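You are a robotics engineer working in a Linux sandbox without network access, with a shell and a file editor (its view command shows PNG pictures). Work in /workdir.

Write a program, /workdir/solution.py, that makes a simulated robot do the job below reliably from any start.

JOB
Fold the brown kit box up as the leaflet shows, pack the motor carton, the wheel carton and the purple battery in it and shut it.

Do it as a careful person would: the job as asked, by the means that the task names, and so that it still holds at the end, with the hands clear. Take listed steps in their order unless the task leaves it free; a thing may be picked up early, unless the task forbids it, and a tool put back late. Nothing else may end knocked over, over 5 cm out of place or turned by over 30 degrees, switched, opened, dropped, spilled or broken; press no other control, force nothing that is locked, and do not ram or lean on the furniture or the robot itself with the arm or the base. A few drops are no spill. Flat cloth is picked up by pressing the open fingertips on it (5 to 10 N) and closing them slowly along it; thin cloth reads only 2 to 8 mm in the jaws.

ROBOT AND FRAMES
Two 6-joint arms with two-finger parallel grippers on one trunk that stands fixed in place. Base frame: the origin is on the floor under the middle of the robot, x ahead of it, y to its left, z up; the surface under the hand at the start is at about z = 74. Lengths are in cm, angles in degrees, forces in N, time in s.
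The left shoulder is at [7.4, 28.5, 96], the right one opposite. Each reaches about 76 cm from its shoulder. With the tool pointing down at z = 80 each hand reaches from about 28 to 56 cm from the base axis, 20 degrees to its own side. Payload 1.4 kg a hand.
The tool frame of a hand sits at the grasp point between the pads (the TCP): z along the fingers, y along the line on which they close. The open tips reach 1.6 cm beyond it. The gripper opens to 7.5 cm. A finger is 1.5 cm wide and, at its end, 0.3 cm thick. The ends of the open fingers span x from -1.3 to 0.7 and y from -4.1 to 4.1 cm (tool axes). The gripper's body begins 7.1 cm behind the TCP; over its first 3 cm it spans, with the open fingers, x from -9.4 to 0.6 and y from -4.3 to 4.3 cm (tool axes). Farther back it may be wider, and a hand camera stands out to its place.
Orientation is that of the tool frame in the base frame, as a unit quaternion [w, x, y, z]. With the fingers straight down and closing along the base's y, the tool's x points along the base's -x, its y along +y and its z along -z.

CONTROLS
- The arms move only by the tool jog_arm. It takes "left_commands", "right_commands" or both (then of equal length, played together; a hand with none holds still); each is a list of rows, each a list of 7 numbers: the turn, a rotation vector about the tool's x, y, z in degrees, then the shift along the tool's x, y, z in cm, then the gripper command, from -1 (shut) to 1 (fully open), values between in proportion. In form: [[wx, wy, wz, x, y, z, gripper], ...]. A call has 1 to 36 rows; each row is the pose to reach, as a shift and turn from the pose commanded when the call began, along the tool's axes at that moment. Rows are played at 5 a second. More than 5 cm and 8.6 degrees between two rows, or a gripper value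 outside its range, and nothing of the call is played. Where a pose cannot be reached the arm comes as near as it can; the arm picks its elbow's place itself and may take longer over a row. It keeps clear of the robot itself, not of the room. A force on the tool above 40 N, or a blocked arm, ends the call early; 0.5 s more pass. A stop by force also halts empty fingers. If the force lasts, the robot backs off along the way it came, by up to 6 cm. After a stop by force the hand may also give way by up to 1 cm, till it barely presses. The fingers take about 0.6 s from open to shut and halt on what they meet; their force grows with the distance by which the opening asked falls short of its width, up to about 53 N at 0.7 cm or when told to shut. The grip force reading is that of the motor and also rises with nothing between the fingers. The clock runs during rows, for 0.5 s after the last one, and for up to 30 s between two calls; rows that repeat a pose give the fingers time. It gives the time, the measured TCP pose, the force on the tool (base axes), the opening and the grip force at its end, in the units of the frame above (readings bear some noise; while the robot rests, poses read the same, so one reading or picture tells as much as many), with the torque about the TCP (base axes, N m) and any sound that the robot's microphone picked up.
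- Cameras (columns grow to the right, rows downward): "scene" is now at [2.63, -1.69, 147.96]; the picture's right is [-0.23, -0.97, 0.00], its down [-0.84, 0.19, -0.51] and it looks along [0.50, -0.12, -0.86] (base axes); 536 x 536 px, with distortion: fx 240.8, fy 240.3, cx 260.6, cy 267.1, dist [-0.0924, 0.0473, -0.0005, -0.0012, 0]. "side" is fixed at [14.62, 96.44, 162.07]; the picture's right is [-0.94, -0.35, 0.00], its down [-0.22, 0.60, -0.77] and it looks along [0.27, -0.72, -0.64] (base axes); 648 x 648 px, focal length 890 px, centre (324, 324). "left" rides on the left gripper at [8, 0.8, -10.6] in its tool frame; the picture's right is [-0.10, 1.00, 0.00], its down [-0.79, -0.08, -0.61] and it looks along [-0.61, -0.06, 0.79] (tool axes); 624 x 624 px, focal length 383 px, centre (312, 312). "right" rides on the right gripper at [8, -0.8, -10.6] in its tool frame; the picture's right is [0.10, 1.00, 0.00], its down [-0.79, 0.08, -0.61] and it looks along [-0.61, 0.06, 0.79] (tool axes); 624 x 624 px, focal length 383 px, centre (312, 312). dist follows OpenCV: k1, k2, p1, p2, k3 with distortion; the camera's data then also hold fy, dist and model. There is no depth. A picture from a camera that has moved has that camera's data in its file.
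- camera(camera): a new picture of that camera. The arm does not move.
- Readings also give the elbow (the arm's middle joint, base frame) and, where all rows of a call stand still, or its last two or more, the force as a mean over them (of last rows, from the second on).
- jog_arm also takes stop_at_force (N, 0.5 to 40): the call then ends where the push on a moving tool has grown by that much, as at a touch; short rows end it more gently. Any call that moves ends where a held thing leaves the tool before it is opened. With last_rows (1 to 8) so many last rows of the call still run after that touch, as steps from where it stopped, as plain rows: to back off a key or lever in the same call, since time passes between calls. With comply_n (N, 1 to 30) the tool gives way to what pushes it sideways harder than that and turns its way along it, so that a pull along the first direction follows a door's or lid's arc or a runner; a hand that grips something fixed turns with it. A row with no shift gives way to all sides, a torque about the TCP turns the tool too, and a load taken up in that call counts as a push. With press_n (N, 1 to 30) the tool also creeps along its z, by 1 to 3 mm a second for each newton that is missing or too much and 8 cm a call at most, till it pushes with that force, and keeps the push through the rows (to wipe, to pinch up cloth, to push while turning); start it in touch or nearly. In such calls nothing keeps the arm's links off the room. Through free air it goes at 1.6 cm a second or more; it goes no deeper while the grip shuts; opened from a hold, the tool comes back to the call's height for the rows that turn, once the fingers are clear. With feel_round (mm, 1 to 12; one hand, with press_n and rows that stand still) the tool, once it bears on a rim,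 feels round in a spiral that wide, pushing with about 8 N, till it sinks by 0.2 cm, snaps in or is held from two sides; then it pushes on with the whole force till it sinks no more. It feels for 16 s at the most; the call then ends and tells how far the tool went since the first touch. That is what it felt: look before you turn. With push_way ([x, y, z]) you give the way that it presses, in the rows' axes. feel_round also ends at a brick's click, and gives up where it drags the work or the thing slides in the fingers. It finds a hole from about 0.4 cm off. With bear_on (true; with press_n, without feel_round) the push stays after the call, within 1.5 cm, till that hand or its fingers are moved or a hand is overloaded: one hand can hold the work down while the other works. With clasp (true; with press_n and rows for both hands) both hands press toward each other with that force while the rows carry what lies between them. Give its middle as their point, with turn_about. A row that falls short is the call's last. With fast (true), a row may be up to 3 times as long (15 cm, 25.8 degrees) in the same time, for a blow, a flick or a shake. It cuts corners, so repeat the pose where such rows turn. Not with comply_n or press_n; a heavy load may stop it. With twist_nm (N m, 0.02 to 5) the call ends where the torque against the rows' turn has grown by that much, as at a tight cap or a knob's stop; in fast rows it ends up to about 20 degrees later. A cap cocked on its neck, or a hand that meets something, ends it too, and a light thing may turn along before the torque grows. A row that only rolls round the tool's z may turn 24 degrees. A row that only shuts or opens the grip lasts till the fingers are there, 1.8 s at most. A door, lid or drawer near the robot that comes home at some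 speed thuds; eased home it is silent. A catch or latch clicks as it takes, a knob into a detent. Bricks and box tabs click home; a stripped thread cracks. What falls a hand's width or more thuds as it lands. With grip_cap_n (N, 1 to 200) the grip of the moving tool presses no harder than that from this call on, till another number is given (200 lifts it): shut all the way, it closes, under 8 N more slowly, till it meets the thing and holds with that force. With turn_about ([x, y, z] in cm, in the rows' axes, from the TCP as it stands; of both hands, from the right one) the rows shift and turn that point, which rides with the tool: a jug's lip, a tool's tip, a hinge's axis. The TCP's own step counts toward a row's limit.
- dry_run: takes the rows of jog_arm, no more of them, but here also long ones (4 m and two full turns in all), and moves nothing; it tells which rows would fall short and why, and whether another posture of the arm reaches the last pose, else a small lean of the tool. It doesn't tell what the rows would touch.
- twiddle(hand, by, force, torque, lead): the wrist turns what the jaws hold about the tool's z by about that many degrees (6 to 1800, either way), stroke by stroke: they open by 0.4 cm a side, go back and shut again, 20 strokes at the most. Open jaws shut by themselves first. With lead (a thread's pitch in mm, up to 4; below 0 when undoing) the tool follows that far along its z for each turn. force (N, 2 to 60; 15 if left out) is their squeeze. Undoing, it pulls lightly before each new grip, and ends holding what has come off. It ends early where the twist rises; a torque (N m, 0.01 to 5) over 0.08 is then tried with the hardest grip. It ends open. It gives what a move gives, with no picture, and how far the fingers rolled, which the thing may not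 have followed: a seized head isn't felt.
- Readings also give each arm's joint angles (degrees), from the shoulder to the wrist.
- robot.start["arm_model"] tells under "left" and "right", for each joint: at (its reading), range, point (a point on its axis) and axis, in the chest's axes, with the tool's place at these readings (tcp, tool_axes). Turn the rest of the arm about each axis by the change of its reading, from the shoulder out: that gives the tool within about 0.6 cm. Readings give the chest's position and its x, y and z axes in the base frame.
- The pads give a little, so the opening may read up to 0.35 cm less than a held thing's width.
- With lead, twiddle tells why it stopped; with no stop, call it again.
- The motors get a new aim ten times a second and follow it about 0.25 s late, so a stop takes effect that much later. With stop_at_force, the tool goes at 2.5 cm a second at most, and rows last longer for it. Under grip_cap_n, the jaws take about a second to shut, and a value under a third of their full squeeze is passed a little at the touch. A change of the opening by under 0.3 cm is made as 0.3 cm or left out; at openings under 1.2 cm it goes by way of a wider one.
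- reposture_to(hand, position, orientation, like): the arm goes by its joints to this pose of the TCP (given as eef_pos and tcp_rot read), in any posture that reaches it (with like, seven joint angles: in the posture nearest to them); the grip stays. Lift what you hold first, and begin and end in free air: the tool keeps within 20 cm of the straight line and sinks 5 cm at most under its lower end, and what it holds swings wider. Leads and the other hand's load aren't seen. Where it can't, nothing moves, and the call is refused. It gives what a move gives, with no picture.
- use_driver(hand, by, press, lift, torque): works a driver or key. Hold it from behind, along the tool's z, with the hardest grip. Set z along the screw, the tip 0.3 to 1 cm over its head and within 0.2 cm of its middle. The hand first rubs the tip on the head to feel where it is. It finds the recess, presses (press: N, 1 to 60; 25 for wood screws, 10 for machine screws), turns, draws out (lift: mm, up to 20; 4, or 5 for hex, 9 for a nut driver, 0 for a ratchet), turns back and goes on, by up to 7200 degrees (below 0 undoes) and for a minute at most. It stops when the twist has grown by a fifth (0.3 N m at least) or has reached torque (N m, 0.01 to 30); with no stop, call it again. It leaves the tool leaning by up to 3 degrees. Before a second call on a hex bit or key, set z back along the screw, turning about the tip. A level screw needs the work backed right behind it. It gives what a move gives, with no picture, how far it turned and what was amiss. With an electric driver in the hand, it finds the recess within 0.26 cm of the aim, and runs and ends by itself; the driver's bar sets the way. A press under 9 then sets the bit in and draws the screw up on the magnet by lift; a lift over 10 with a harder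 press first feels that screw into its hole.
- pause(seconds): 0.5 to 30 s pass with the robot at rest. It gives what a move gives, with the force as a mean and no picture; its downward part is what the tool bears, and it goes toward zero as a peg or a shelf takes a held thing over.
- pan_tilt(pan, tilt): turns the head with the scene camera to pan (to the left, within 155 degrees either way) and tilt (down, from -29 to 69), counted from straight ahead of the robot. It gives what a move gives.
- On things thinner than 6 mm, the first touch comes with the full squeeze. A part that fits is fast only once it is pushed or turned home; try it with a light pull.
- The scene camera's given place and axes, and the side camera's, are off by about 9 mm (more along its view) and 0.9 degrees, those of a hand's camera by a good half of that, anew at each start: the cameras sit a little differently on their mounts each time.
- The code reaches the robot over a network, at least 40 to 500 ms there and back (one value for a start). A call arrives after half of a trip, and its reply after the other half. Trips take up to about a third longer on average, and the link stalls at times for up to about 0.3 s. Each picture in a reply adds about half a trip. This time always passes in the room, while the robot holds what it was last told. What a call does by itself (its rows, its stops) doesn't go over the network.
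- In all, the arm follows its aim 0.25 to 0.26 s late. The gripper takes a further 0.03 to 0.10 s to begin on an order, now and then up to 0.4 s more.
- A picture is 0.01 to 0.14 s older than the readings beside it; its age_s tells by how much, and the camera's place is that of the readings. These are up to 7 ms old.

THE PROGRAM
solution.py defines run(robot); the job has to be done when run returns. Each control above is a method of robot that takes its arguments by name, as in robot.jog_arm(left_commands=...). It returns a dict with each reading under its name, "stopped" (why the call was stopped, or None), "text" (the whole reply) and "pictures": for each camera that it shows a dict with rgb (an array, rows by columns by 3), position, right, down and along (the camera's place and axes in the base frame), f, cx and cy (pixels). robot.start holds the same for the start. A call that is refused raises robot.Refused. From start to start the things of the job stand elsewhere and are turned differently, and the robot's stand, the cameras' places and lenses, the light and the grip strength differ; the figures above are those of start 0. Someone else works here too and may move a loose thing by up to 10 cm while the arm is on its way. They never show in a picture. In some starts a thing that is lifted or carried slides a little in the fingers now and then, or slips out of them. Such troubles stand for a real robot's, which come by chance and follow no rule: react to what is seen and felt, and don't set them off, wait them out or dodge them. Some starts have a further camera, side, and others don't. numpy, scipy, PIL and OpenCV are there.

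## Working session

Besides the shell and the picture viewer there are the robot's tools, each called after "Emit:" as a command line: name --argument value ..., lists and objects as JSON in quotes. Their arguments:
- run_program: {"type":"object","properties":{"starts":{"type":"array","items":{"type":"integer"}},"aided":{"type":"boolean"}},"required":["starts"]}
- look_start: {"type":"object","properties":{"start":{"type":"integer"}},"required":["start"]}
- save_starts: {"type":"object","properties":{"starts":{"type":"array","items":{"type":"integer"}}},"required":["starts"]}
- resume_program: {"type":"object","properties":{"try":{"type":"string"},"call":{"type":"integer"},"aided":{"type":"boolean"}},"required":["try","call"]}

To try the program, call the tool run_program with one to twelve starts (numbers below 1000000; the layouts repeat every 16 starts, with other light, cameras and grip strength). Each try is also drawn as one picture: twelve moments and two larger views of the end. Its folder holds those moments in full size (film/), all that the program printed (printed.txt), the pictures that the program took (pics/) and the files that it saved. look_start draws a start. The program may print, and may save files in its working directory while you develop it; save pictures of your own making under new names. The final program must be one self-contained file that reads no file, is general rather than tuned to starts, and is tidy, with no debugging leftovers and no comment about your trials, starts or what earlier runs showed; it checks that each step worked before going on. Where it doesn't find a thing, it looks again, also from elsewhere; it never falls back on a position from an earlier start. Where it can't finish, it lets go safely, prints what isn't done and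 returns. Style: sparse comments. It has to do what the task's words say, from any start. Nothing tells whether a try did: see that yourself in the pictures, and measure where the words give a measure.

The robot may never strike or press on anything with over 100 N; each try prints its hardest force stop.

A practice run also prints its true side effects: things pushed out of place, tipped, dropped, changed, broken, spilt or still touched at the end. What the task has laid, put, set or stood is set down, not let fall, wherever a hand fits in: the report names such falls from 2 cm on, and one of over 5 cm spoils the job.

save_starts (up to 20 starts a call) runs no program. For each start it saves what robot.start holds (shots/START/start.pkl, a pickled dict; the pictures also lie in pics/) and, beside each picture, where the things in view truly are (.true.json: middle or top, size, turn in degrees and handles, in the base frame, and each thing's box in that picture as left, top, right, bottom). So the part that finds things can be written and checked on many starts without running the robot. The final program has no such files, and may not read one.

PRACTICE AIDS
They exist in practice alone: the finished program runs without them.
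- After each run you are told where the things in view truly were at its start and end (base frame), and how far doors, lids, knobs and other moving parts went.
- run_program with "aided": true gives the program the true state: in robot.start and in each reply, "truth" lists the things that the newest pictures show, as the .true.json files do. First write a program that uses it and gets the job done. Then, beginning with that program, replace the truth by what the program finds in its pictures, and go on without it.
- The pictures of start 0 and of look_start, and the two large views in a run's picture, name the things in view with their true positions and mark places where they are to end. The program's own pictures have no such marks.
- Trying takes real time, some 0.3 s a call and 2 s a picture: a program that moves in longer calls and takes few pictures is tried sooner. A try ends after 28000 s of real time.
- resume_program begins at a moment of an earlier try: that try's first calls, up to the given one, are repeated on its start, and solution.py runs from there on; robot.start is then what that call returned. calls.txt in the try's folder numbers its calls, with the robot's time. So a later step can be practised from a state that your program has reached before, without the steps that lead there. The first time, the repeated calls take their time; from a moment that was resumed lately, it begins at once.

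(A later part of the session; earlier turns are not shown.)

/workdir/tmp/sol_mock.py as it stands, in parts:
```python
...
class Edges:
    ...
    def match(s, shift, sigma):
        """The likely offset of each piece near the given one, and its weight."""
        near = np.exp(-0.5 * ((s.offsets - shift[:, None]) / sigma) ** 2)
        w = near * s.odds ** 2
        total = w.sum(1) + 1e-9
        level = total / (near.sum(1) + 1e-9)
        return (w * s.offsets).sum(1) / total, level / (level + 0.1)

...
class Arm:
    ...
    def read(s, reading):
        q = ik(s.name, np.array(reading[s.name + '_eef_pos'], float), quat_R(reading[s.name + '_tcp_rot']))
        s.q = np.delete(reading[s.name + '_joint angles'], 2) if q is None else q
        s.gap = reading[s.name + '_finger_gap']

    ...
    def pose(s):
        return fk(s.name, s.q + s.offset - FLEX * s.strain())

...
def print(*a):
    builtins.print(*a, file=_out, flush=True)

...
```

```bash
cd /workdir && cat > s.sh <<'E'
#!/usr/bin/env python3
# s.sh RUNPREFIX…: one line per run with the steps, then the unusual lines
import sys,glob,re
for pre in sys.argv[1:]:
  for d in sorted(glob.glob(f'/workdir/runs/{pre}*'),key=lambda d:(d.split('_')[0],int(d.split('start')[1]))):
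    try: L=open(d+'/out.txt').read().split('\n')
    except: continue
    steps=[];odd=[]
    for l in L:
        if l.startswith('## '):
            w=l.split('[')[0].split(); steps.append((''.join(x[0] for x in w[2:]) if len(w)>3 else w[2],w[1]))
        elif '!!' in l:
            if 'left the tool' not in l and 'click' not in l: odd.append(l.strip()[:150])
        elif l.startswith('FAILED') or re.match(r'[a-z ]+: ',l): odd.append(f'({steps[-1][1] if steps else 0}) '+l[:150])
        elif 'ERR' in l: odd.append(l[:110])
    seen=set(); out=[]
    for n,c in steps:
        out.append(n+('@'+c if n in seen or n=='sl' or n=='rf' else '')); seen.add(n)
    print(d.split('/')[-1],' '.join(out))
    for o in odd: print('     ',o)
E
chmod +x s.sh; ./s.sh 132
```

```text
132_start1 sfs rsr bsr sns rsl bsl ffel tow ffer sf rf@210 fbe rb fwl fwr pwl pwr rb@355 ff pmc pwc ppb sl@440 sl@458 mb sl@488 mb@505 sl@518 mb@535 sl@548 mb@565
      (458) shut lid: the lid jammed
      (488) shut lid: the lid jammed
      (518) shut lid: the lid jammed
      (548) shut lid: the lid jammed
      (565) FAILED could not shut lid ['exp:2105', 'proceed:1914']
132_start3 sfs rsr bsr sns rsl bsl ffel ffer bsr@167 ffer@185 sf sf@231 rf@252 fbe rb fwl fwr pwl pwr rb@391 ff pmc pwc ppb ppb@476 sl@494
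      !! 156 stopped in row 3 (right hand): the force on the tool passed its limit at 40 N (the readings are from after the stop); the commanded pose is now
      (147) fold front ear right: stopped in row 3 (right hand): the force on the tool passed its limit at 40 N (the readings are from after the stop); the comman
      (461) pack purple battery: the purple battery is not in the fingers
132_start4 drag sfs rsr
132_start6 sfs rsr bsr tow sns rsl bsl tow@149 ffel ffer sf rf@226 fbe fbe@273 rb fwl fwr pwl pwr rb@387 ff mb pmc pwc ppb sl@483
132_start7 sfs rsr bsr
132_start10 sfs rsr
132_start11 sfs rsr bsr sns rsl tow bsl ffel ffer sf rf@209 fbe rb fwl fwr pwl pwr rb@348 ff pmc pwc ppb sl@433
132_start12 drag sfs rsr bsr sns rsl bsl ffel ffer sf rf@204 fbe rb fwl fwr pwl pwr rb@342 ff pmc pwc ppb sl@427
132_start13 sfs drag
132_start14 sfs rsr bsr
132_start21 drag sfs rsr bsr tow sns rsl bsl ffel ffer sf tow@223 rf@239 fbe rb fwl fwr pwl pwr rb@380 ff mb pmc pwc ppb sl@487
132_start24 drag drag@45 sfs drag@72 sfs@83 drag@97 rsr bsr tow sns rsl bsl tow@207 ffel tow@243 ffer tow@279 ffer@295 sf rf@338
      !! 34 right hand out of reach, approached as far as the arm can: row 11 (row 11: the arm would meet the robot's body; short by 0.4 cm and 1.0 degrees)
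      (32) drag: a move fell short
      !! 35 right hand out of reach, approached as far as the arm can: row 3 (row 3: the arm would meet the robot's body; short by 2.0 cm and 0.0 degrees)
      !! 61 left hand out of reach, approached as far as the arm can: row 15 (row 15: the arm would meet the other arm; short by 0.7 cm and 0.0 degrees)
      (56) start far side: a move fell short
      !! 86 left hand out of reach, approached as far as the arm can: row 18 (row 18: the arm would meet the other arm; short by 0.4 cm and 0.0 degrees)
      (83) start far side: a move fell short
      !! 268 stopped in row 3 (right hand): the force on the tool passed its limit at 40 N (the readings are from after the stop); the commanded pose is now
      (259) fold front ear right: stopped in row 3 (right hand): the force on the tool passed its limit at 40 N (the readings are from after the stop); the comman
```

```bash
cd /workdir && cat > o.sh <<'E'
#!/bin/bash
# o.sh run [from-call] [to-call]: compact log
for d in runs/$1; do echo "=== $d"; grep -v '^left [0-9]\|^right [0-9]\|^scene' $d/out.txt | awk -v a=${2:-0} -v b=${3:-99999} '/^## /{n=$2} n>=a&&n<=b||/^FAILED/' | sed 's/ 0\.[12] y/ y/; s/ t0 |/ |/; s/: box/:/; s/-0\.0 /0 /g; s/\b0\.0\b/0/g; s/, approached as far as the arm can//; s/; the commanded pose.*//' | cut -c1-${W:-190} | head -${N:-70}; done
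E
./o.sh 132_start3 127 231; sed -n 148,158p runs/132_start3/calls.txt | cut -c1-200; ./o.sh 132_start24 0 110;  ./o.sh 132_start24 243 295; grep '^scene' runs/132_start24/out.txt
```

```text
=== runs/132_start3
## 127 fold front ear left
[133 430s] pinched: -0.5 0.4 y-0 | BW 4 LS 83 LFE -14 LBE -14 RS 88 RBE -3 | l -9.9,5.8,2.1 e -0.4,0.3,-0.4 F -0,1,0 g 0.2/51
[136 440s] ear: -0.1 0.8 y2 | BW 4 LS 82 LFE 170 LBE -14 RS 88 RFE -17 | r -8.5,-4.6,2.1 e -0.8,-0.2,-0.2 F -0,1,-2 g 0/41
[147 457s] look q 1.55 at [38.9  8.8  2.9] moved [ 0.7 -0.1  0.3] LS 88 LFE 91 LBE -12 RS 87 RFE -17
## 147 fold front ear right
[153 475s] pinched: -0.5 0.1 y-1 | BW 4 LS 89 LFE 92 LBE -14 RS 82 RFE -17 RBE -3 | l 9.1,5.6,2.2 e -0.4,0.1,-0.2 F 0,-0,-2 g 0.2/52
   !! 156 stopped in row 3 (right hand): the force on the tool passed its limit at 40 N (the readings are from after the stop)
fold front ear right: stopped in row 3 (right hand): the force on the tool passed its limit at 40 N (the readings are from after the stop)
[167 495s] look q 1.54 at [38.4  8.9  2. ] moved [-0.5  0.1 -0.9] LS 88 LFE 91 LBE -13 RS 81 RFE -14
## 167 bend side right
[173 513s] pinched: -0.1 0.1 y0 | BW 4 LS 88 LFE 91 RS 88 RFE -13 RBE -3 | l 9.3,2.3,2.5 e 0.1,-0.2,0 F 0,0,-2 g 0.2/52
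[174 518s] over 150: -0.4 0.3 y-1 | BW 4 LS 88 LFE 91 LBE -14 RS 147 RFE -22 RBE -20 | l 7.0,2.4,1.5 e -0.2,-0.1,0.2 F 1,0,-5 g 0.3/51
[175 550s] held: -0.4 0.3 y-1 | BW 4 LS 88 LFE 91 LBE -13 RS 150 RFE -36 RBE -37 | l 6.9,2.4,1.4 e -0.2,-0.1,0.1 F 1,0,-5 g 0.2/52
[185 566s] look q 1.56 at [38.9  8.9  2.2] moved [ 0.5 -0.   0.2] LS 88 LFE 91 LBE -13 RS 88 RFE -18
## 185 fold front ear right
[193 599s] pinched: -0.5 0 y-1 | BW 3 LS 88 LFE 91 LBE -13 RS 81 RFE -18 | l 9.2,5.6,2.3 e -0.3,0.1,-0.1 F 0,-0,-3 g 0.2/52
[196 609s] ear: -0.4 0.2 y-1 | BW 3 LS 88 LFE 91 RS 82 RFE 172 | r 8.4,-4.4,2.9 e 0.7,-0,0.7 F 1,0,-1 g 0/38
[207 626s] look q 1.58 at [38.4  9.1  2.4] moved [-0.5  0.2  0.2] LS 88 LFE 90 LBE -13 RS 90 RFE 92
## 207 start front
[213 646s] pinched: -0.4 0.1 y-0 | BW 3 LS 88 LFE 91 LBE -13 RS 90 RFE 93 | l 9.0,5.6,2.4 e -0.1,0.1,-0.1 F 0,-0,-3 g 0.2/52
   !! 216 stopped in row 15 (left hand): the held thing left the tool
[217 658s] tilted: -0.3 0.1 y-0 | BW 4 LS 88 LFE 91 LBE -13 RS 89 RFE 92 RBE -4 | l 9.1,0.9,10.7 e -0,-0.1,0 F 0,0,-0 g 0/41 | r 1.8,-12.0,0.2 e -0.2,0,-0.1 F 0,-0,-14 g 0/40
[220 666s] down: -0.3 0.1 y-0 | FW 6 BW 4 LS 88 LFE 91 RS 82 RFE 92 RBE -4 | l 8.3,6.1,1.6 e -0.9,0.6,-0.8 F -0,-0,0 g 0/40 | r 1.5,-17.1,7.6 e -0.3,-0.2,-0.7 F -0,-1,3 g 0/41
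[231 681s] look q 1.54 at [39.6  9.3  2. ] moved [ 1.3  0.2 -0.4] FW 7 LS 88 LFE 90 LBE -13 RS 77 RFE 91
## 231 start front
[237 704s] pinched: 0.2 0.1 y-1 | FW 7 BW 4 LS 88 LFE 91 LBE -13 RS 91 RFE 92 RBE -4 | l 9.6,5.3,2.4 e 0.4,-0.2,-0.1 F -1,0,-2 g 0.2/52
[240 714s] tilted: 0.2 -1.7 5.5 y-1 t38 | FW 38 BW 4 LS 88 LFE 91 RS 90 RFE 92 RBE -4 | l 9.5,1.0,10.7 e 0.3,0.1,0 F -0,-0,1 g 0.2/52 | r 1.6,-12.0,0.2 e -0.4,0,-0.1 F -0,-1,-12 g 0/36
[243 722s] down: -0.4 0.1 y0 | FW 16 BW 4 LS 88 LFE 91 RS 89 RFE 92 RBE -4 | l 8.9,5.5,2.3 e -0.2,0,-0.2 F 0,-0,-3 g 0.2/52 | r 1.7,-17.1,8.0 e -0.1,-0.1,-0.3 F -0,-0,1 g 0/36
[252 735s] look q 1.54 at [39.4  9.3  2.4] moved [-0.2  0.   0.4] FW 17 LS 88 LFE 90 LBE -13 RS 88 RFE 91
148 464.8 s jog_arm
149 467.7 s jog_arm
150 470.1 s jog_arm
151 471.7 s jog_arm
152 473.5 s jog_arm
153 474.7 s jog_arm
154 478.1 s jog_arm
155 480.3 s jog_arm
156 481.8 s jog_arm
157 484.0 s jog_arm
158 485.2 s reposture_to
=== runs/132_start24
left missed
edge 22.0 end -48.0 foot [200.  200.  200.   51.5  51.   50.5  50.   49.5  64.  200. ] [array([-0.7,  0.1,  0.8,  3.4, -0.6, -3. ]), array([ 1.2,  0.2,  0.4,  2.5,  2.6, -0.4])]
gauge [-1.77  0.08 -0.02]
## 32 drag [32.  12.5  0. ]
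   !! 34 right hand out of reach: row 11 (row 11: the arm would meet the robot's body; short by 0.4 cm and 1.0 degrees)
drag: a move fell short
   !! 35 right hand out of reach: row 3 (row 3: the arm would meet the robot's body; short by 2.0 cm and 0 degrees)
[45 116s] look q 1.37 at [32.8  9.8  3.9] moved [ 0.2 -0.2 -0. ] 
## 45 drag [32.  12.5  0. ]
[47 131s] dragged: 0.2 0.1 y1 |  | l -3.8,24.6,0.3 e 0.1,0.1,0 F 0,-1,-9 g 0/41 | r -3.9,-5.3,0.4 e 0.3,0.2,0.1 F -0,1,-8 g 0/44
[56 143s] look q 1.36 at [32.5 12.5  1.2] moved [ 0.5 -0.   1.2] WT -6(TRUE -0)
## 56 start far side
[58 154s] landed: -0.3 0.1 y-0 |  | l 14.2,11.2,-0.1 e -0.1,-0.1,-0.1 F -0,0,-2 g 5.0/0
[59 159s] ear: -0.3 0.1 y-0 | RBE 18 | l 12.7,10.0,3.5 e -0.5,-0.2,-0.5 F 1,0,0 g 5.0/0
[60 162s] again: -0.3 0.2 y-0 | RBE 18 | l 13.9,11.2,-0.1 e -0.4,-0,-0.1 F 0,-0,-3 g 5.0/0
   !! 61 left hand out of reach: row 15 (row 15: the arm would meet the other arm; short by 0.7 cm and 0 degrees)
start far side: a move fell short
[72 184s] look q 1.41 at [33.7  9.4 10.9] moved [ 1.3 -3.1  9.7] WT -7(TRUE 0) RBE 17
## 72 drag [32.  12.5  0. ]
[74 218s] dragged: 0.5 0.3 y4 |  | l -3.9,24.5,0.4 e -0.3,-0,0.1 F 0,-0,-8 g 0/45 | r -3.8,-5.4,0.4 e 0.7,0,0.1 F -1,1,-8 g 0/44
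[83 231s] look q 1.36 at [32.8 12.6  3.9] moved [0.8 0.1 3.9] WT -9(TRUE 0) RS 6 RBE 18
## 83 start far side
[85 244s] landed: -0.3 0.2 y0 | RS 5 RBE 11 | l 14.0,11.3,-0.1 e -0.3,0.1,-0.1 F -0,-0,-2 g 5.0/0
   !! 86 left hand out of reach: row 18 (row 18: the arm would meet the other arm; short by 0.4 cm and 0 degrees)
start far side: a move fell short
[97 292s] look q 1.41 at [33.8  8.3  5.6] moved [ 0.9 -4.3  1.8] WT -10(TRUE 0) RS 17 RBE 33
## 97 drag [32.  12.5  0. ]
[99 310s] dragged: 0.5 0.2 y1 |  | l -3.7,25.0,0.4 e 0.2,0.3,0.1 F 0,-1,-9 g 0/45 | r -3.9,-5.2,0.4 e 0.5,0.2,0.1 F -1,0,-8 g 0/41
[108 324s] look q 1.39 at [32.8 12.5  1.3] moved [0.8 0.  1.3] WT -10(TRUE 0) RS 17 RBE 33
## 108 raise side right
[111 342s] sweep: -0.3 0.3 y-0 | RS 83 RBE 35 | l 9.8,2.4,4.2 e 1.0,-0.1,0.6 F -0,-0,-1 g 2.4/0
[121 356s] look q 1.38 at [32.7 12.8  1.5] moved [-0.1  0.2  0.2] WT -11(TRUE 0) IW 7(TRUE 0) RS 48 RBE 34
=== runs/132_start24
## 243 tow [36. 15.  0.]
[249 726s] pinched: -0.3 0 y-0 | BW 3 LS 89 LFE 92 RS 88 RFE -16 | l 9.1,2.2,2.6 e -0.1,-0.3,0.2 F 0,0,-2 g 0.2/55
[259 739s] look q 1.44 at [37. 15. -0.] moved [ 1. -0. -0.] WT -11(TRUE 1) IW 7(TRUE 0) LS 88 LFE 92 LBE -13 RS 89 RFE -16
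## 259 fold front ear right
[265 759s] pinched: -0.4 0 y-0 | BW 3 LS 89 LFE 92 LBE -14 RS 81 RFE -16 | l 9.2,5.4,2.6 e -0.3,-0.1,0.2 F 0,0,-2 g 0.2/50
   !! 268 stopped in row 3 (right hand): the force on the tool passed its limit at 40 N (the readings are from after the stop)
fold front ear right: stopped in row 3 (right hand): the force on the tool passed its limit at 40 N (the readings are from after the stop)
[279 780s] look q 1.47 at [36.5 15.2 -2.2] moved [-0.5  0.2 -2.2] WT -10(TRUE 1) IW 7(TRUE 0) LS 88 LFE 92 LBE -14 RS 81 RFE -13
## 279 tow [36. 15.  0.]
[285 799s] pinched: -0.3 0 y0 | BW 3 LS 89 LFE 92 RS 87 RFE -13 | l 9.1,2.3,2.7 e -0.1,-0.2,0.2 F 0,0,-3 g 0.2/58
[295 812s] look q 1.46 at [36.8 14.9  0. ] moved [ 0.8 -0.1  0. ] WT -10(TRUE 1) IW 7(TRUE 0) LS 88 LFE 92 LBE -14 RS 89 RFE -12
## 295 fold front ear right
[303 845s] pinched: -0.3 0 y-0 | BW 3 LS 89 LFE 92 LBE -14 RS 81 RFE -13 | l 9.1,5.5,2.5 e -0.4,-0,0 F 0,0,-2 g 0.2/58
[306 856s] ear: -0.1 0 y-0 | BW 3 LS 89 LFE 92 RS 82 RFE 172 | r 8.7,-4.2,2.8 e 1.0,0.1,0.6 F 1,1,-1 g 0/40
[317 872s] look q 1.53 at [36.7 15.   0.4] moved [-0.1  0.1  0.3] WT -10(TRUE 1) IW 7(TRUE 0) LS 88 LFE 92 LBE -13 RS 89 RFE 92
scene [34.06 10.95  4.26] [34.  13.5  0. ]
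```

```bash
cd /workdir && cat > tmp/lg.py <<'E'
import sys,pickle,glob,numpy as np
np.set_printoptions(suppress=True,linewidth=200,precision=1)
L=pickle.load(open(f'/workdir/runs/{sys.argv[1]}/log.pkl','rb'))[0]
for n,c,r in L:
    if int(sys.argv[2])<=n<=int(sys.argv[3]) and 'left_eef_pos' in r:
        for h in sys.argv[4:] or ('left','right'):
            print(n,c[:6],h[0],round(r['clock'],1),np.array(r[h+'_eef_pos']),'F',np.array(r[h+'_force']),'q',np.delete(r[h+'_joint angles'],2),'g',r[h+'_finger_gap'],r[h+'_gripper_force'])
E
python3 tmp/lg.py 132_start3 153 157; python3 tmp/lg.py 132_start3 193 197 right; python3 tmp/lg.py 132_start11 160 172 right; grep -n 'front ear right' runs/132_start11/out.txt; ls runs/132_start3/film | head -20
```

```text
153 jog_ar l 474.7 [48.2 16.2 77.8] F [-8.  -0.5  1.3] q [ 11.4  51.   78.8  49.4  58.3 -71.3] g 0.22 52.4
153 jog_ar r 474.7 [ 32.1 -13.6  95.9] F [4.3 3.1 0.8] q [ 38.5   7.  101.7  62.8  91.6 -42.1] g 7.5 0.0
154 jog_ar l 478.1 [48.2 16.2 77.8] F [-7.7  0.   2.1] q [ 11.4  51.1  78.7  49.5  58.3 -71.3] g 0.22 52.1
154 jog_ar r 478.1 [53.7 -0.8 84.8] F [2.7 2.1 1.2] q [ 26.4  61.7  43.1  57.5  60.2 -61.7] g 0.0 35.9
155 jog_ar l 480.3 [48.2 16.2 77.8] F [-7.  -0.2  2.1] q [ 11.4  51.1  78.6  49.5  58.3 -71.3] g 0.22 52.1
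155 jog_ar r 480.3 [53.1 -1.1 77.9] F [-0.8  0.2  2.4] q [ 26.5  64.8  52.7  46.2  60.1 -61.9] g 0.0 35.1
156 jog_ar l 481.8 [48.2 16.1 77.8] F [-0.6  0.3  1.1] q [ 11.5  51.   78.6  49.6  58.3 -71.3] g 0.22 52.0
156 jog_ar r 481.8 [52.2 -1.4 76.7] F [-7.4 -1.8  0.6] q [ 26.5  64.3  56.2  44.4  60.  -61.9] g 0.0 0.0
157 jog_ar l 484.0 [48.6 19.3 81.5] F [ 0.7  0.4 -2. ] q [  7.5  48.9  73.6  59.9  58.3 -75.2] g 1.72 0.1
157 jog_ar r 484.0 [52.8 -4.4 80.9] F [ 7.6  3.8 -0.1] q [ 23.4  59.2  56.2  51.1  60.  -64.8] g 1.5 0.1
193 jog_ar r 598.6 [ 32.1 -13.3  96.2] F [ 1.7  1.8 -1.2] q [ 39.    6.7 101.4  62.8  91.9 -41.8] g 7.5 0.0
194 jog_ar r 602.1 [53.4 -0.9 84.8] F [-0.8 -0.3  0.4] q [ 26.4  60.4  45.6  56.2  60.3 -61. ] g 0.0 37.9
195 jog_ar r 604.3 [53.1 -1.1 78.1] F [ 0.1 -0.3  1.8] q [ 26.5  64.   53.9  45.2  60.3 -61. ] g 0.0 37.9
196 jog_ar r 609.3 [47.6  5.8 79.3] F [-8.6 -6.6  1.9] q [ 36.1  56.3  66.9  33.1  63.3 -50.4] g 0.0 38.3
197 jog_ar r 613.0 [46.6 -0.6 85.3] F [-0.9  0.5 -3.6] q [ 30.5  43.1  76.2  41.3  61.6 -56.4] g 0.0 37.6
160 jog_ar r 496.1 [32.7  1.3 85.6] F [ 0.3  0.7 -3. ] q [ 44.5  20.6 112.2  21.2  67.5 -44.1] g 0.0 39.0
161 jog_ar r 497.3 [32.8  1.3 85.6] F [ 0.1  1.4 -2.2] q [ 44.5  20.6 112.2  21.2  67.5 -44.1] g 0.0 38.6
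162 jog_ar r 499.9 [44.2 -2.1 96.1] F [-8.3 -6.6 -3. ] q [ 41.7  46.8  43.3  80.9  92.9 -57.4] g 7.5 0.0
166 jog_ar r 503.4 [32.2 -2.2 95.8] F [5.7 6.1 2.1] q [ 51.9  26.5  76.6  70.3  93.8 -33.2] g 7.5 0.0
169 jog_ar r 513.7 [ 33.5 -11.6  96. ] F [3.  3.3 2.4] q [ 40.6  12.1  95.7  64.3  92.9 -44.5] g 7.5 0.0
170 jog_ar r 516.7 [ 33.5 -11.6  96. ] F [3.4 4.  1.2] q [ 40.5  12.1  95.7  64.2  92.8 -44.5] g 7.5 0.0
171 jog_ar r 519.2 [ 33.5 -11.6  96. ] F [3.4 3.8 1.5] q [ 40.5  12.1  95.8  64.2  92.8 -44.5] g 7.5 0.1
172 jog_ar r 520.6 [ 33.5 -11.6  96. ] F [3.7 4.  1.7] q [ 40.5  12.1  95.8  64.2  92.8 -44.5] g 7.5 0.1
52:## 168 fold front ear right
00_0s.png
01_50s.png
02_113s.png
03_229s.png
04_354s.png
05_550s.png
06_716s.png
07_844s.png
08_990s.png
09_1278s.png
10_1450s.png
11_1611s.png
```

```bash
cd /workdir && for r in 129 130 131; do N=14 W=170 ./o.sh ${r}_start8; done; cat dev/e61.py dev/e62.py dev/e63.py; cat dev/model.py | head -50
```

```text
=== runs/129_start8
first 0.84/58
[255 578s] v0 1.63/0 0.84/51 0.91/10: -0.2 -0.2 y-1 | FW 90 WT 71 IW 110 BW 3 LS 88 LFE 90 LBE -15 RS 88 RFE 90 RBE -3 | r 0.3,-8.3,2.1 e 0.3,-0,-0.4 F -1,-0,1 g 0.9/10
[259 585s] v1 1.61/0 0.84/52 0.84/52 0.91/9: -0.2 -0.2 y-1 | FW 90 WT 70 IW 110 BW 3 LS 88 LFE 90 LBE -15 RS 88 RFE 90 RBE -3 | r 0.2,-8.4,2.6 e 0.2,-0.1,0.1 F -0,0,-2 g 
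[262 591s] v2 1.61/0 0.84/42 0.84/43: -0.2 -0.2 y-1 | FW 90 WT 70 IW 110 BW 3 LS 88 LFE 90 LBE -15 RS 88 RFE 90 RBE -3 | r 0.2,-8.3,2.6 e 0.2,-0,0.1 F -0,0,-2 g 0.8/43
[265 597s] v3 1.58/2 0.84/51 0.89/15: -0.1 -0.2 y-1 | FW 90 WT 68 IW 112 BW 3 LS 88 LFE 90 LBE -15 RS 88 RFE 90 RBE -3 | r 0.2,-8.3,2.7 e 0.2,-0,0.2 F -0,0,-2 g 0.9/15
[268 604s] v0 1.54/3 0.84/49 0.91/10: -0.1 -0.3 y-1 | FW 90 WT 69 IW 111 BW 3 LS 88 LFE 90 LBE -15 RS 88 RFE 90 RBE -3 | r 0.3,-8.4,2.9 e 0.3,-0.1,0.4 F -0,0,-2 g 0.9/10
[272 615s] v1 1.75/2 0.84/59 0.84/58 0.91/10: 0 -0.3 y-1 | FW 90 WT 69 IW 111 BW 3 LS 88 LFE 90 LBE -15 RS 88 RFE 90 RBE -3 | r 0.4,-8.4,3.0 e 0.4,-0.1,0.5 F -0,1,-3 g 0.
[275 620s] v2 1.73/1 0.86/43 0.91/9: 0 -0.3 y-1 | FW 90 WT 70 IW 109 BW 3 LS 88 LFE 90 LBE -15 RS 88 RFE 90 RBE -3 | r 0.4,-8.4,3.1 e 0.4,-0.1,0.6 F -0,1,-3 g 0.9/9
[278 626s] v3 1.73/0 0.84/53 0.91/15: 0 -0.3 y-1 | FW 90 WT 69 IW 111 BW 3 LS 88 LFE 90 LBE -15 RS 88 RFE 90 RBE -3 | r 0.4,-8.4,3.1 e 0.4,-0.1,0.6 F -1,1,-3 g 0.9/15
[281 632s] v0 1.80/1 0.84/47 0.91/10: 0.1 -0.3 y-1 | FW 90 WT 69 IW 111 BW 3 LS 88 LFE 90 LBE -15 RS 88 RFE 90 RBE -3 | r 0.4,-8.4,3.2 e 0.4,-0.1,0.7 F -1,1,-4 g 0.9/10
[285 639s] v1 1.68/2 0.86/38 0.86/43 0.86/43: 0.1 -0.3 y-1 | FW 90 WT 69 IW 111 BW 3 LS 88 LFE 90 LBE -15 RS 88 RFE 90 RBE -3 | r 0.5,-8.3,3.3 e 0.5,-0,0.8 F -1,1,-4 g 0.
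[288 644s] v2 1.82/2 1.06/34 1.10/8: 0.1 -0.3 y-1 | FW 90 WT 70 IW 102 BW 3 LS 88 LFE 90 LBE -15 RS 88 RFE 90 RBE -3 | r 0.5,-8.2,3.5 e 0.5,0.1,1.0 F -1,1,-4 g 1.1/8
   !! 290 stopped in row 1 (right hand): the held thing left the tool
[292 656s] v3 1.80/3 0.86/46 0.91/15: 0.1 -0.3 y-1 | FW 90 WT 69 IW 111 BW 3 LS 88 LFE 90 LBE -15 RS 88 RFE 90 RBE -3 | r 0.6,-8.4,3.4 e 0.6,-0.1,0.9 F -1,1,-5 g 0.9/15
=== runs/130_start8
[273 616s] taken: -0.4 0 y-0 | BW 3 LBE -15 RBE -3 | r 0.8,-8.4,0.9 e -0.2,-0.1,-0.3 F -0,-1,-1 g 0.8/58
[279 640s] top ear 169.2 z [ 0.   -0.52 -0.86]: -0.3 0.1 y0 | LBE 169 RBE -3 | l -8.3,4.7,1.6 e -1.2,0.3,-0.3 F -1,-1,-2 g 0/40
[280 641s] 168 ear 163.8 z [ 0.   -0.52 -0.86]: -0.3 0.1 y0 | LBE 164 RBE -3 | l -7.9,4.8,1.6 e -0.8,0.4,-0.3 F 0,-0,0 g 0/40
[281 642s] 156 ear 140.2 z [ 0.   -0.52 -0.86]: -0.3 0.1 y0 | LBE 140 RBE -3 | l -5.5,4.8,2.1 e 0.7,-0.2,0.3 F -1,0,-0 g 0/40
[282 643s] 145 ear 128.5 z [ 0.   -0.52 -0.86]: -0.3 0.1 y0 | LBE 128 RBE -3 | l -4.7,5.5,2.0 e 0.7,-0.2,0.3 F -0,0,-0 g 0/41
[283 644s] 133 ear 116.4 z [ 0.   -0.52 -0.86]: -0.3 0.1 y0 | LBE 116 RBE -3 | l -4.1,6.5,2.0 e 0.8,-0.1,0.3 F -0,-1,-3 g 0/41
[284 644s] 122 ear 106.9 z [ 0.   -0.52 -0.86]: -0.3 0.1 y0 | LBE 107 RBE -3 | l -3.8,7.3,1.9 e 0.8,-0.2,0.2 F -1,0,0 g 0/41
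[285 645s] 110 ear 97.2 z [ 0.   -0.52 -0.86]: -0.3 0.1 y0 | LBE 97 RBE -3 | l -3.6,8.3,1.9 e 0.9,-0.2,0.2 F -1,0,0 g 0/40
[286 646s] 98 ear 87.7 z [ 0.   -0.52 -0.86]: -0.3 0.1 y1 | LBE 88 RBE -3 | l -3.6,9.1,2.0 e 1.1,-0.2,0.3 F -1,-0,-1 g 0/40
[287 647s] 87 ear 78.5 z [ 0.   -0.52 -0.86]: -0.4 0 y1 | LBE 78 RBE -3 | l -3.8,10.0,2.0 e 1.1,-0.1,0.3 F -1,0,-1 g 0/41
[288 648s] 75 ear 69.2 z [ 0.   -0.52 -0.86]: -0.4 0 y1 | LBE 69 RBE -3 | l -4.1,10.8,2.0 e 1.3,-0.1,0.2 F -1,0,-0 g 0/41
[289 649s] up 1 ear 71.1 z [ 0.   -0.52 -0.86]: -0.4 0 y1 | LBE 71 RBE -3 | l -4.9,10.9,2.9 e 0.5,-0.1,0.1 F -1,0,0 g 0/40
[290 650s] up 2 ear 71.3 z [ 0.   -0.52 -0.86]: -0.4 0 y1 | LBE 71 RBE -3 | l -4.8,10.9,3.8 e 0.6,-0.1,0.1 F -1,0,1 g 0/41
[291 651s] up 3 ear 71.3 z [ 0.   -0.52 -0.86]: -0.4 0 y1 | LBE 71 RBE -3 | l -4.9,10.9,4.8 e 0.5,-0,0.1 F -1,0,0 g 0/41
=== runs/131_start8
[529 1315s] up: 0.6 -0.4 y-2 | BW 63 LID 61 FLAP 70 LBE 93 LLW 95 RLW 95 | l -0.1,7.0,10.4 e -0.1,-0.5,1.3 F 4,-9,-10 g 0/36 | r 1.7,-9.3,4.0 e 0.7,-0.4,-0.2 F -1,1,2 g 2
[530 1318s] down: 2.5 -1.6 y-10 | BW 67 LID 60 FLAP 70 LBE 110 LLW 94 RLW 93 | l 3.7,5.1,10.5 e 3.7,1.8,1.7 F 3,-13,-14 g 0/36 | r 2.2,-10.5,3.6 e 1.2,-1.6,-0.6 F -1,4,0 
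FAILED the lid jammed ['exp:2105', 'shut_lid:1742']
[532 1324s] at failure: 1.0 0 y-5 | BW 29 LID 18 FLAP 70 LLW 93 | l 0.5,26.8,25.9 e 0.5,-0.1,-0.1 F -1,0,-1 g 0/36 | r -1.0,-13.1,10.8 e 0.3,0.2,0.3 F -0,-0,1 g 2.1/0
P.update(aided=1)
def exp(body, box):
    arm = body.arm['right']
    def rd(): return f"{arm.gap:.2f}/{D.last['right_gripper_force']:.0f}"
    body.go(right=astride(box, 0.5), rows=4, hold=3, grip_cap_n=200); print('first', rd())
    body.go(right=[astride(box, 0.5, 1.6), astride(box, 2.5, 1.6)], rows=2)
    for k in range(16):
        v = k % 4; out = []
        body.go(right=astride(box, 2.5, 1.6 + 0.1 * (k // 4)), rows=2, hold=1, grip_cap_n=200); out.append(rd())
        body.go(right=astride(box, 2.5), rows=4, hold=3, grip_cap_n=45 if v == 2 else 200); out.append(rd())
        if v == 1: body.go(right=astride(box, 2.5), hold=1, grip_cap_n=50); out.append(rd())
        if v == 3: body.play({'right': [astride(box, 2.5, arm.gap - 0.1)] * 6})
        else: body.go(right=astride(box, 2.5), hold=5, grip_cap_n=7)
        out.append(rd())
        state(body, box, f'v{v} ' + ' '.join(out), 'right')
P.update(aided=1)
def swing_ear(body, box, name, top=168):
    hand = 'left'
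    first = box.angles[name]
    c = Crease(box, name, 0, 4.2)
    c.o = c.o + c.t * (2.0 - c.o[2]) / c.t[2]
    R = leaning(hand, 31)
    def aim(a, push=1.5, clear=0.0):
        towards = c.way(a + 90)
        reach = max((R @ V(x, y, 0)) @ towards for x in (0.6, -1.6) for y in (0.6, -0.6))
        return box.aim(c.at(a) - towards * (reach + clear), R, 0, towards * push, V(0, 0, 1.6))
    def st(t): state(body, box, f"{t} ear {D.T[name]['now']:.1f} z {(body.arm[hand].aim.R[:,2] @ box.R).round(2)}", hand)
    beside = aim(first, 0, 2.0)
    body.swing(**{hand: beside.shifted(7 * Z)})
    body.go(**{hand: beside}, step=1.2)
    body.go(**{hand: [aim(a) for a in np.r_[np.arange(first, top, 12), top, top, top]]}, step=1.2)
    st('top')
    for a in np.linspace(top, 75, 9):
        body.go(**{hand: aim(a, 0)}, step=1.5); st(f'{a:.0f}')
    for z in (1, 2, 3, 5, 7):
        body.go(**{hand: aim(75, 0).shifted(z * Z)}, step=1.5); st(f'up {z}')
    box.angles[name] = 90
def exp(body, box):
    fold_back_ears(body, box)
P.update(aided=1)
def exp(body, box):
    shut_lid(body, box)

# The kit box in its own frame: u across, v towards the lid, w up, from the middle of the floor's underside.
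CARD = 0.3


def _panels():
    both = lambda half: half + [(-u, v) for u, v in half[::-1]]
    P = {
        'floor': (None, None, both([(9.15, -8.65), (9.15, 8.62)])),
        'front wall': ('floor', (0, -8.65, 0, -1), both([(9.22, -13.45), (9.22, -8.65)])),
        'wall top': ('front wall', (0, -13.45, 0, -1), both([(8.85, -14.15), (8.85, -13.45)])),
        'inner wall': ('wall top', (0, -14.15, 0, -1), both([(3.2, -18.6), (3.4, -19.0), (6.6, -19.0), (6.8, -18.6), (8.6, -18.6), (8.8, -14.15)])),
        'back wall': ('floor', (0, 8.62, 0, 1), both([(9.15, 8.62), (9.15, 13.5)])),
        'lid': ('back wall', (0, 13.5, 0, 1), both([(8.7, 13.5), (8.7, 29.75)])),
        'lid flap': ('lid', (0, 29.75, 0, 1), both([(8.2, 29.75), (7.0, 33.7)])),
    }
    for name, s in (('left', -1), ('right', 1)):
        m = lambda pts: [(s * u, v) for u, v in pts][::s]
        P[name + ' side'] = ('floor', (s * 9.15, 0, s, 0), m([(9.15, -8.3), (13.95, -8.3), (13.95, 8.33), (9.15, 8.33)]))
        P[name + ' front ear'] = (name + ' side', (0, -8.3, 0, -1), m([(9.4, -14.2), (12.7, -14.2), (13.7, -12.3), (13.7, -8.3), (9.4, -8.3)]))
        P[name + ' back ear'] = (name + ' side', (0, 8.33, 0, 1), m([(9.4, 8.33), (13.7, 8.33), (13.7, 12.0), (12.7, 13.8), (9.4, 13.8)]))
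        P[name + ' lid wing'] = ('lid', (s * 8.7, 0, s, 0), m([(8.7, 14.1), (9.8, 14.5), (11.4, 16.15), (12.65, 18.4), (12.65, 27.5), (8.7, 29.0)]))
    return {n: (p, h, np.array(q, float)) for n, (p, h, q) in P.items()}


PANELS = _panels()
NAMES = list(PANELS)
SLOTS = [np.array([(s * 3.15, -8.25), (s * 3.15, -7.72), (s * 6.85, -7.72), (s * 6.85, -8.25)][::s]) for s in (-1, 1)]


def frames(angles):
    """For each panel the turn and shift that take it from the flat blank to its place. Angles may be arrays."""
    F = {'floor': (np.eye(3), np.zeros(3))}
    for n, (parent, hinge, _) in PANELS.items():
        if parent:
            R, t = F[parent]
            u, v, du, dv = hinge
            at, K = V(u, v, CARD / 2), np.array([[0, 0, -du], [0, 0, -dv], [du, dv, 0]])
            a = np.radians(angles.get(n, 0.0))[..., None, None]
            H = np.eye(3) + np.sin(a) * K + (1 - np.cos(a)) * (K @ K)
            F[n] = R @ H, t + (R @ (at - H @ at)[..., None])[..., 0]
    return F


def _sites(step=1.3):
    """Short pieces of the cut edges and creases: panel, middle, half length as a vector, and the child for a crease."""
    out = []
    for k, (n, (parent, hinge, poly)) in enumerate(PANELS.items()):
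        for ring in [poly] + (SLOTS if n == 'floor' else []):
            for a, b in zip(ring, np.roll(ring, -1, 0)):
```

```bash
cd /workdir && grep -n 'look q\|^##\|up:\|down:\|flap:' runs/128_start8/out.txt | sed 's/.*\]//; s/at \[[^]]*\] moved \[[^]]*\]//' | tail -42 | cut -c1-110
```

```text
 BW 25 LID 11 FLAP 76 LBE 91 LLW 95 RBE 92 RLW 94
155:## 524 shut lid
 down: box 2.6 -1.5 0.1 y-13 t0 | BW 65 LID 61 FLAP 70 LBE 111 LLW 94 RLW 94 | l 4.5,4.8,11.3 e 4.5,1.5,2.5 F 
 BW 29 LID 16 FLAP 75 LBE 98 LLW 96 RBE 92 RLW 94

 BW 28 LID 15 FLAP 76(TRUE 70) LBE 99 LLW 94 RBE 92 RLW 93
168:## 554 shut lid
 down: box 2.7 -1.5 0.1 y-13 t0 | BW 64 LID 61 FLAP 70 LBE 115 LLW 92 RLW 92 | l 4.6,4.8,11.3 e 4.6,1.5,2.5 F 
 BW 30 LID 16 FLAP 76(TRUE 70) LBE 98 LLW 94 RBE 91 RLW 93

 BW 28 LID 15 FLAP 76(TRUE 70) LBE 99 LLW 92 RBE 93 RLW 92
181:## 584 shut lid
 down: box 2.5 -1.5 0.1 y-13 t0 | BW 64 LID 62 FLAP 70 LBE 113 LLW 91 RLW 90 | l 4.6,5.0,11.2 e 4.6,1.6,2.4 F 
 BW 28 LID 19 FLAP 75 LBE 98 LLW 93 RBE 92 RLW 92

 BW 28 LID 16 FLAP 76(TRUE 70) LBE 99 LLW 91 RBE 92 RLW 89
194:## 614 press wing right
 LID 6 FLAP 74 LBE 97 LLW 91 RBE 91 RLW 98
202:## 631 raise back
 up: box -0.4 0.2 0.4 y-0 t1 | IW 100 BW 75 LID 37 FLAP -14 LLW 91 RLW 100 | l 0.2,3.7,21.1 e 0.2,0.3,-0.2 F -
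 BW 29 LID 17 FLAP 7 LBE 98 LLW 90 RBE 92 RLW 99
207:## 649 fold flap
 flap: box -0.3 0.1 0.1 y-1 t0 | WT 80 IW 101 BW 18 LID 26 FLAP 118 LLW 91 RLW 100 | l 0.1,24.2,13.3 e 0.1,-0.
 BW 24 LID 17 FLAP 74 LBE 99 LLW 91 RBE 92 RLW 100
215:## 668 shut lid
 down: box 2.9 -1.3 0.1 y-13 t0 | WT 80 IW 100 BW 67 LID 60 FLAP 70 LBE 113 LLW 88 RLW 100 | l 4.7,4.8,11.3 e 
 BW 31 LID 14 FLAP 75 LBE 98 LLW 90 RBE 92 RLW 98

 BW 30 LID 14 FLAP 75 LBE 99 LLW 88 RBE 92 RLW 100
228:## 698 press wing left
 FLAP 68 LBE 97 LLW 100 RBE 91 RLW 98
236:## 715 raise back
 up: box -0.3 0.2 0.4 y-1 t2 | IW 100 BW 74 LID 37 FLAP -14 LLW 100 RLW 100 | l 0.0,3.7,21.0 e 0.0,0.3,-0.3 F 
 BW 28 LID 17 FLAP 7 LBE 97 LLW 100 RBE 91 RLW 100
241:## 733 fold flap
 flap: box -0.2 0.2 0.1 y-1 t0 | WT 80 IW 100 BW 20 LID 23 FLAP 119 LLW 100 RLW 100 | l 0.2,24.2,13.3 e 0.2,-0
 BW 24 LID 17 FLAP 76 LBE 97 LLW 101 RBE 91 RLW 99
249:## 752 shut lid
 down: box 2.7 -1.3 0.1 y-12 t0 | WT 80 BW 69 LID 61 FLAP 71 LBE 119 LLW 108 RLW 108 | l 3.3,3.1,12.5 e 3.3,-0
 BW 32 LID 14 FLAP 76(TRUE 70) LBE 97 LLW 103 RBE 91 RLW 98

 BW 31 LID 13 FLAP 76 LBE 98 LLW 103 RBE 91 RLW 99
```

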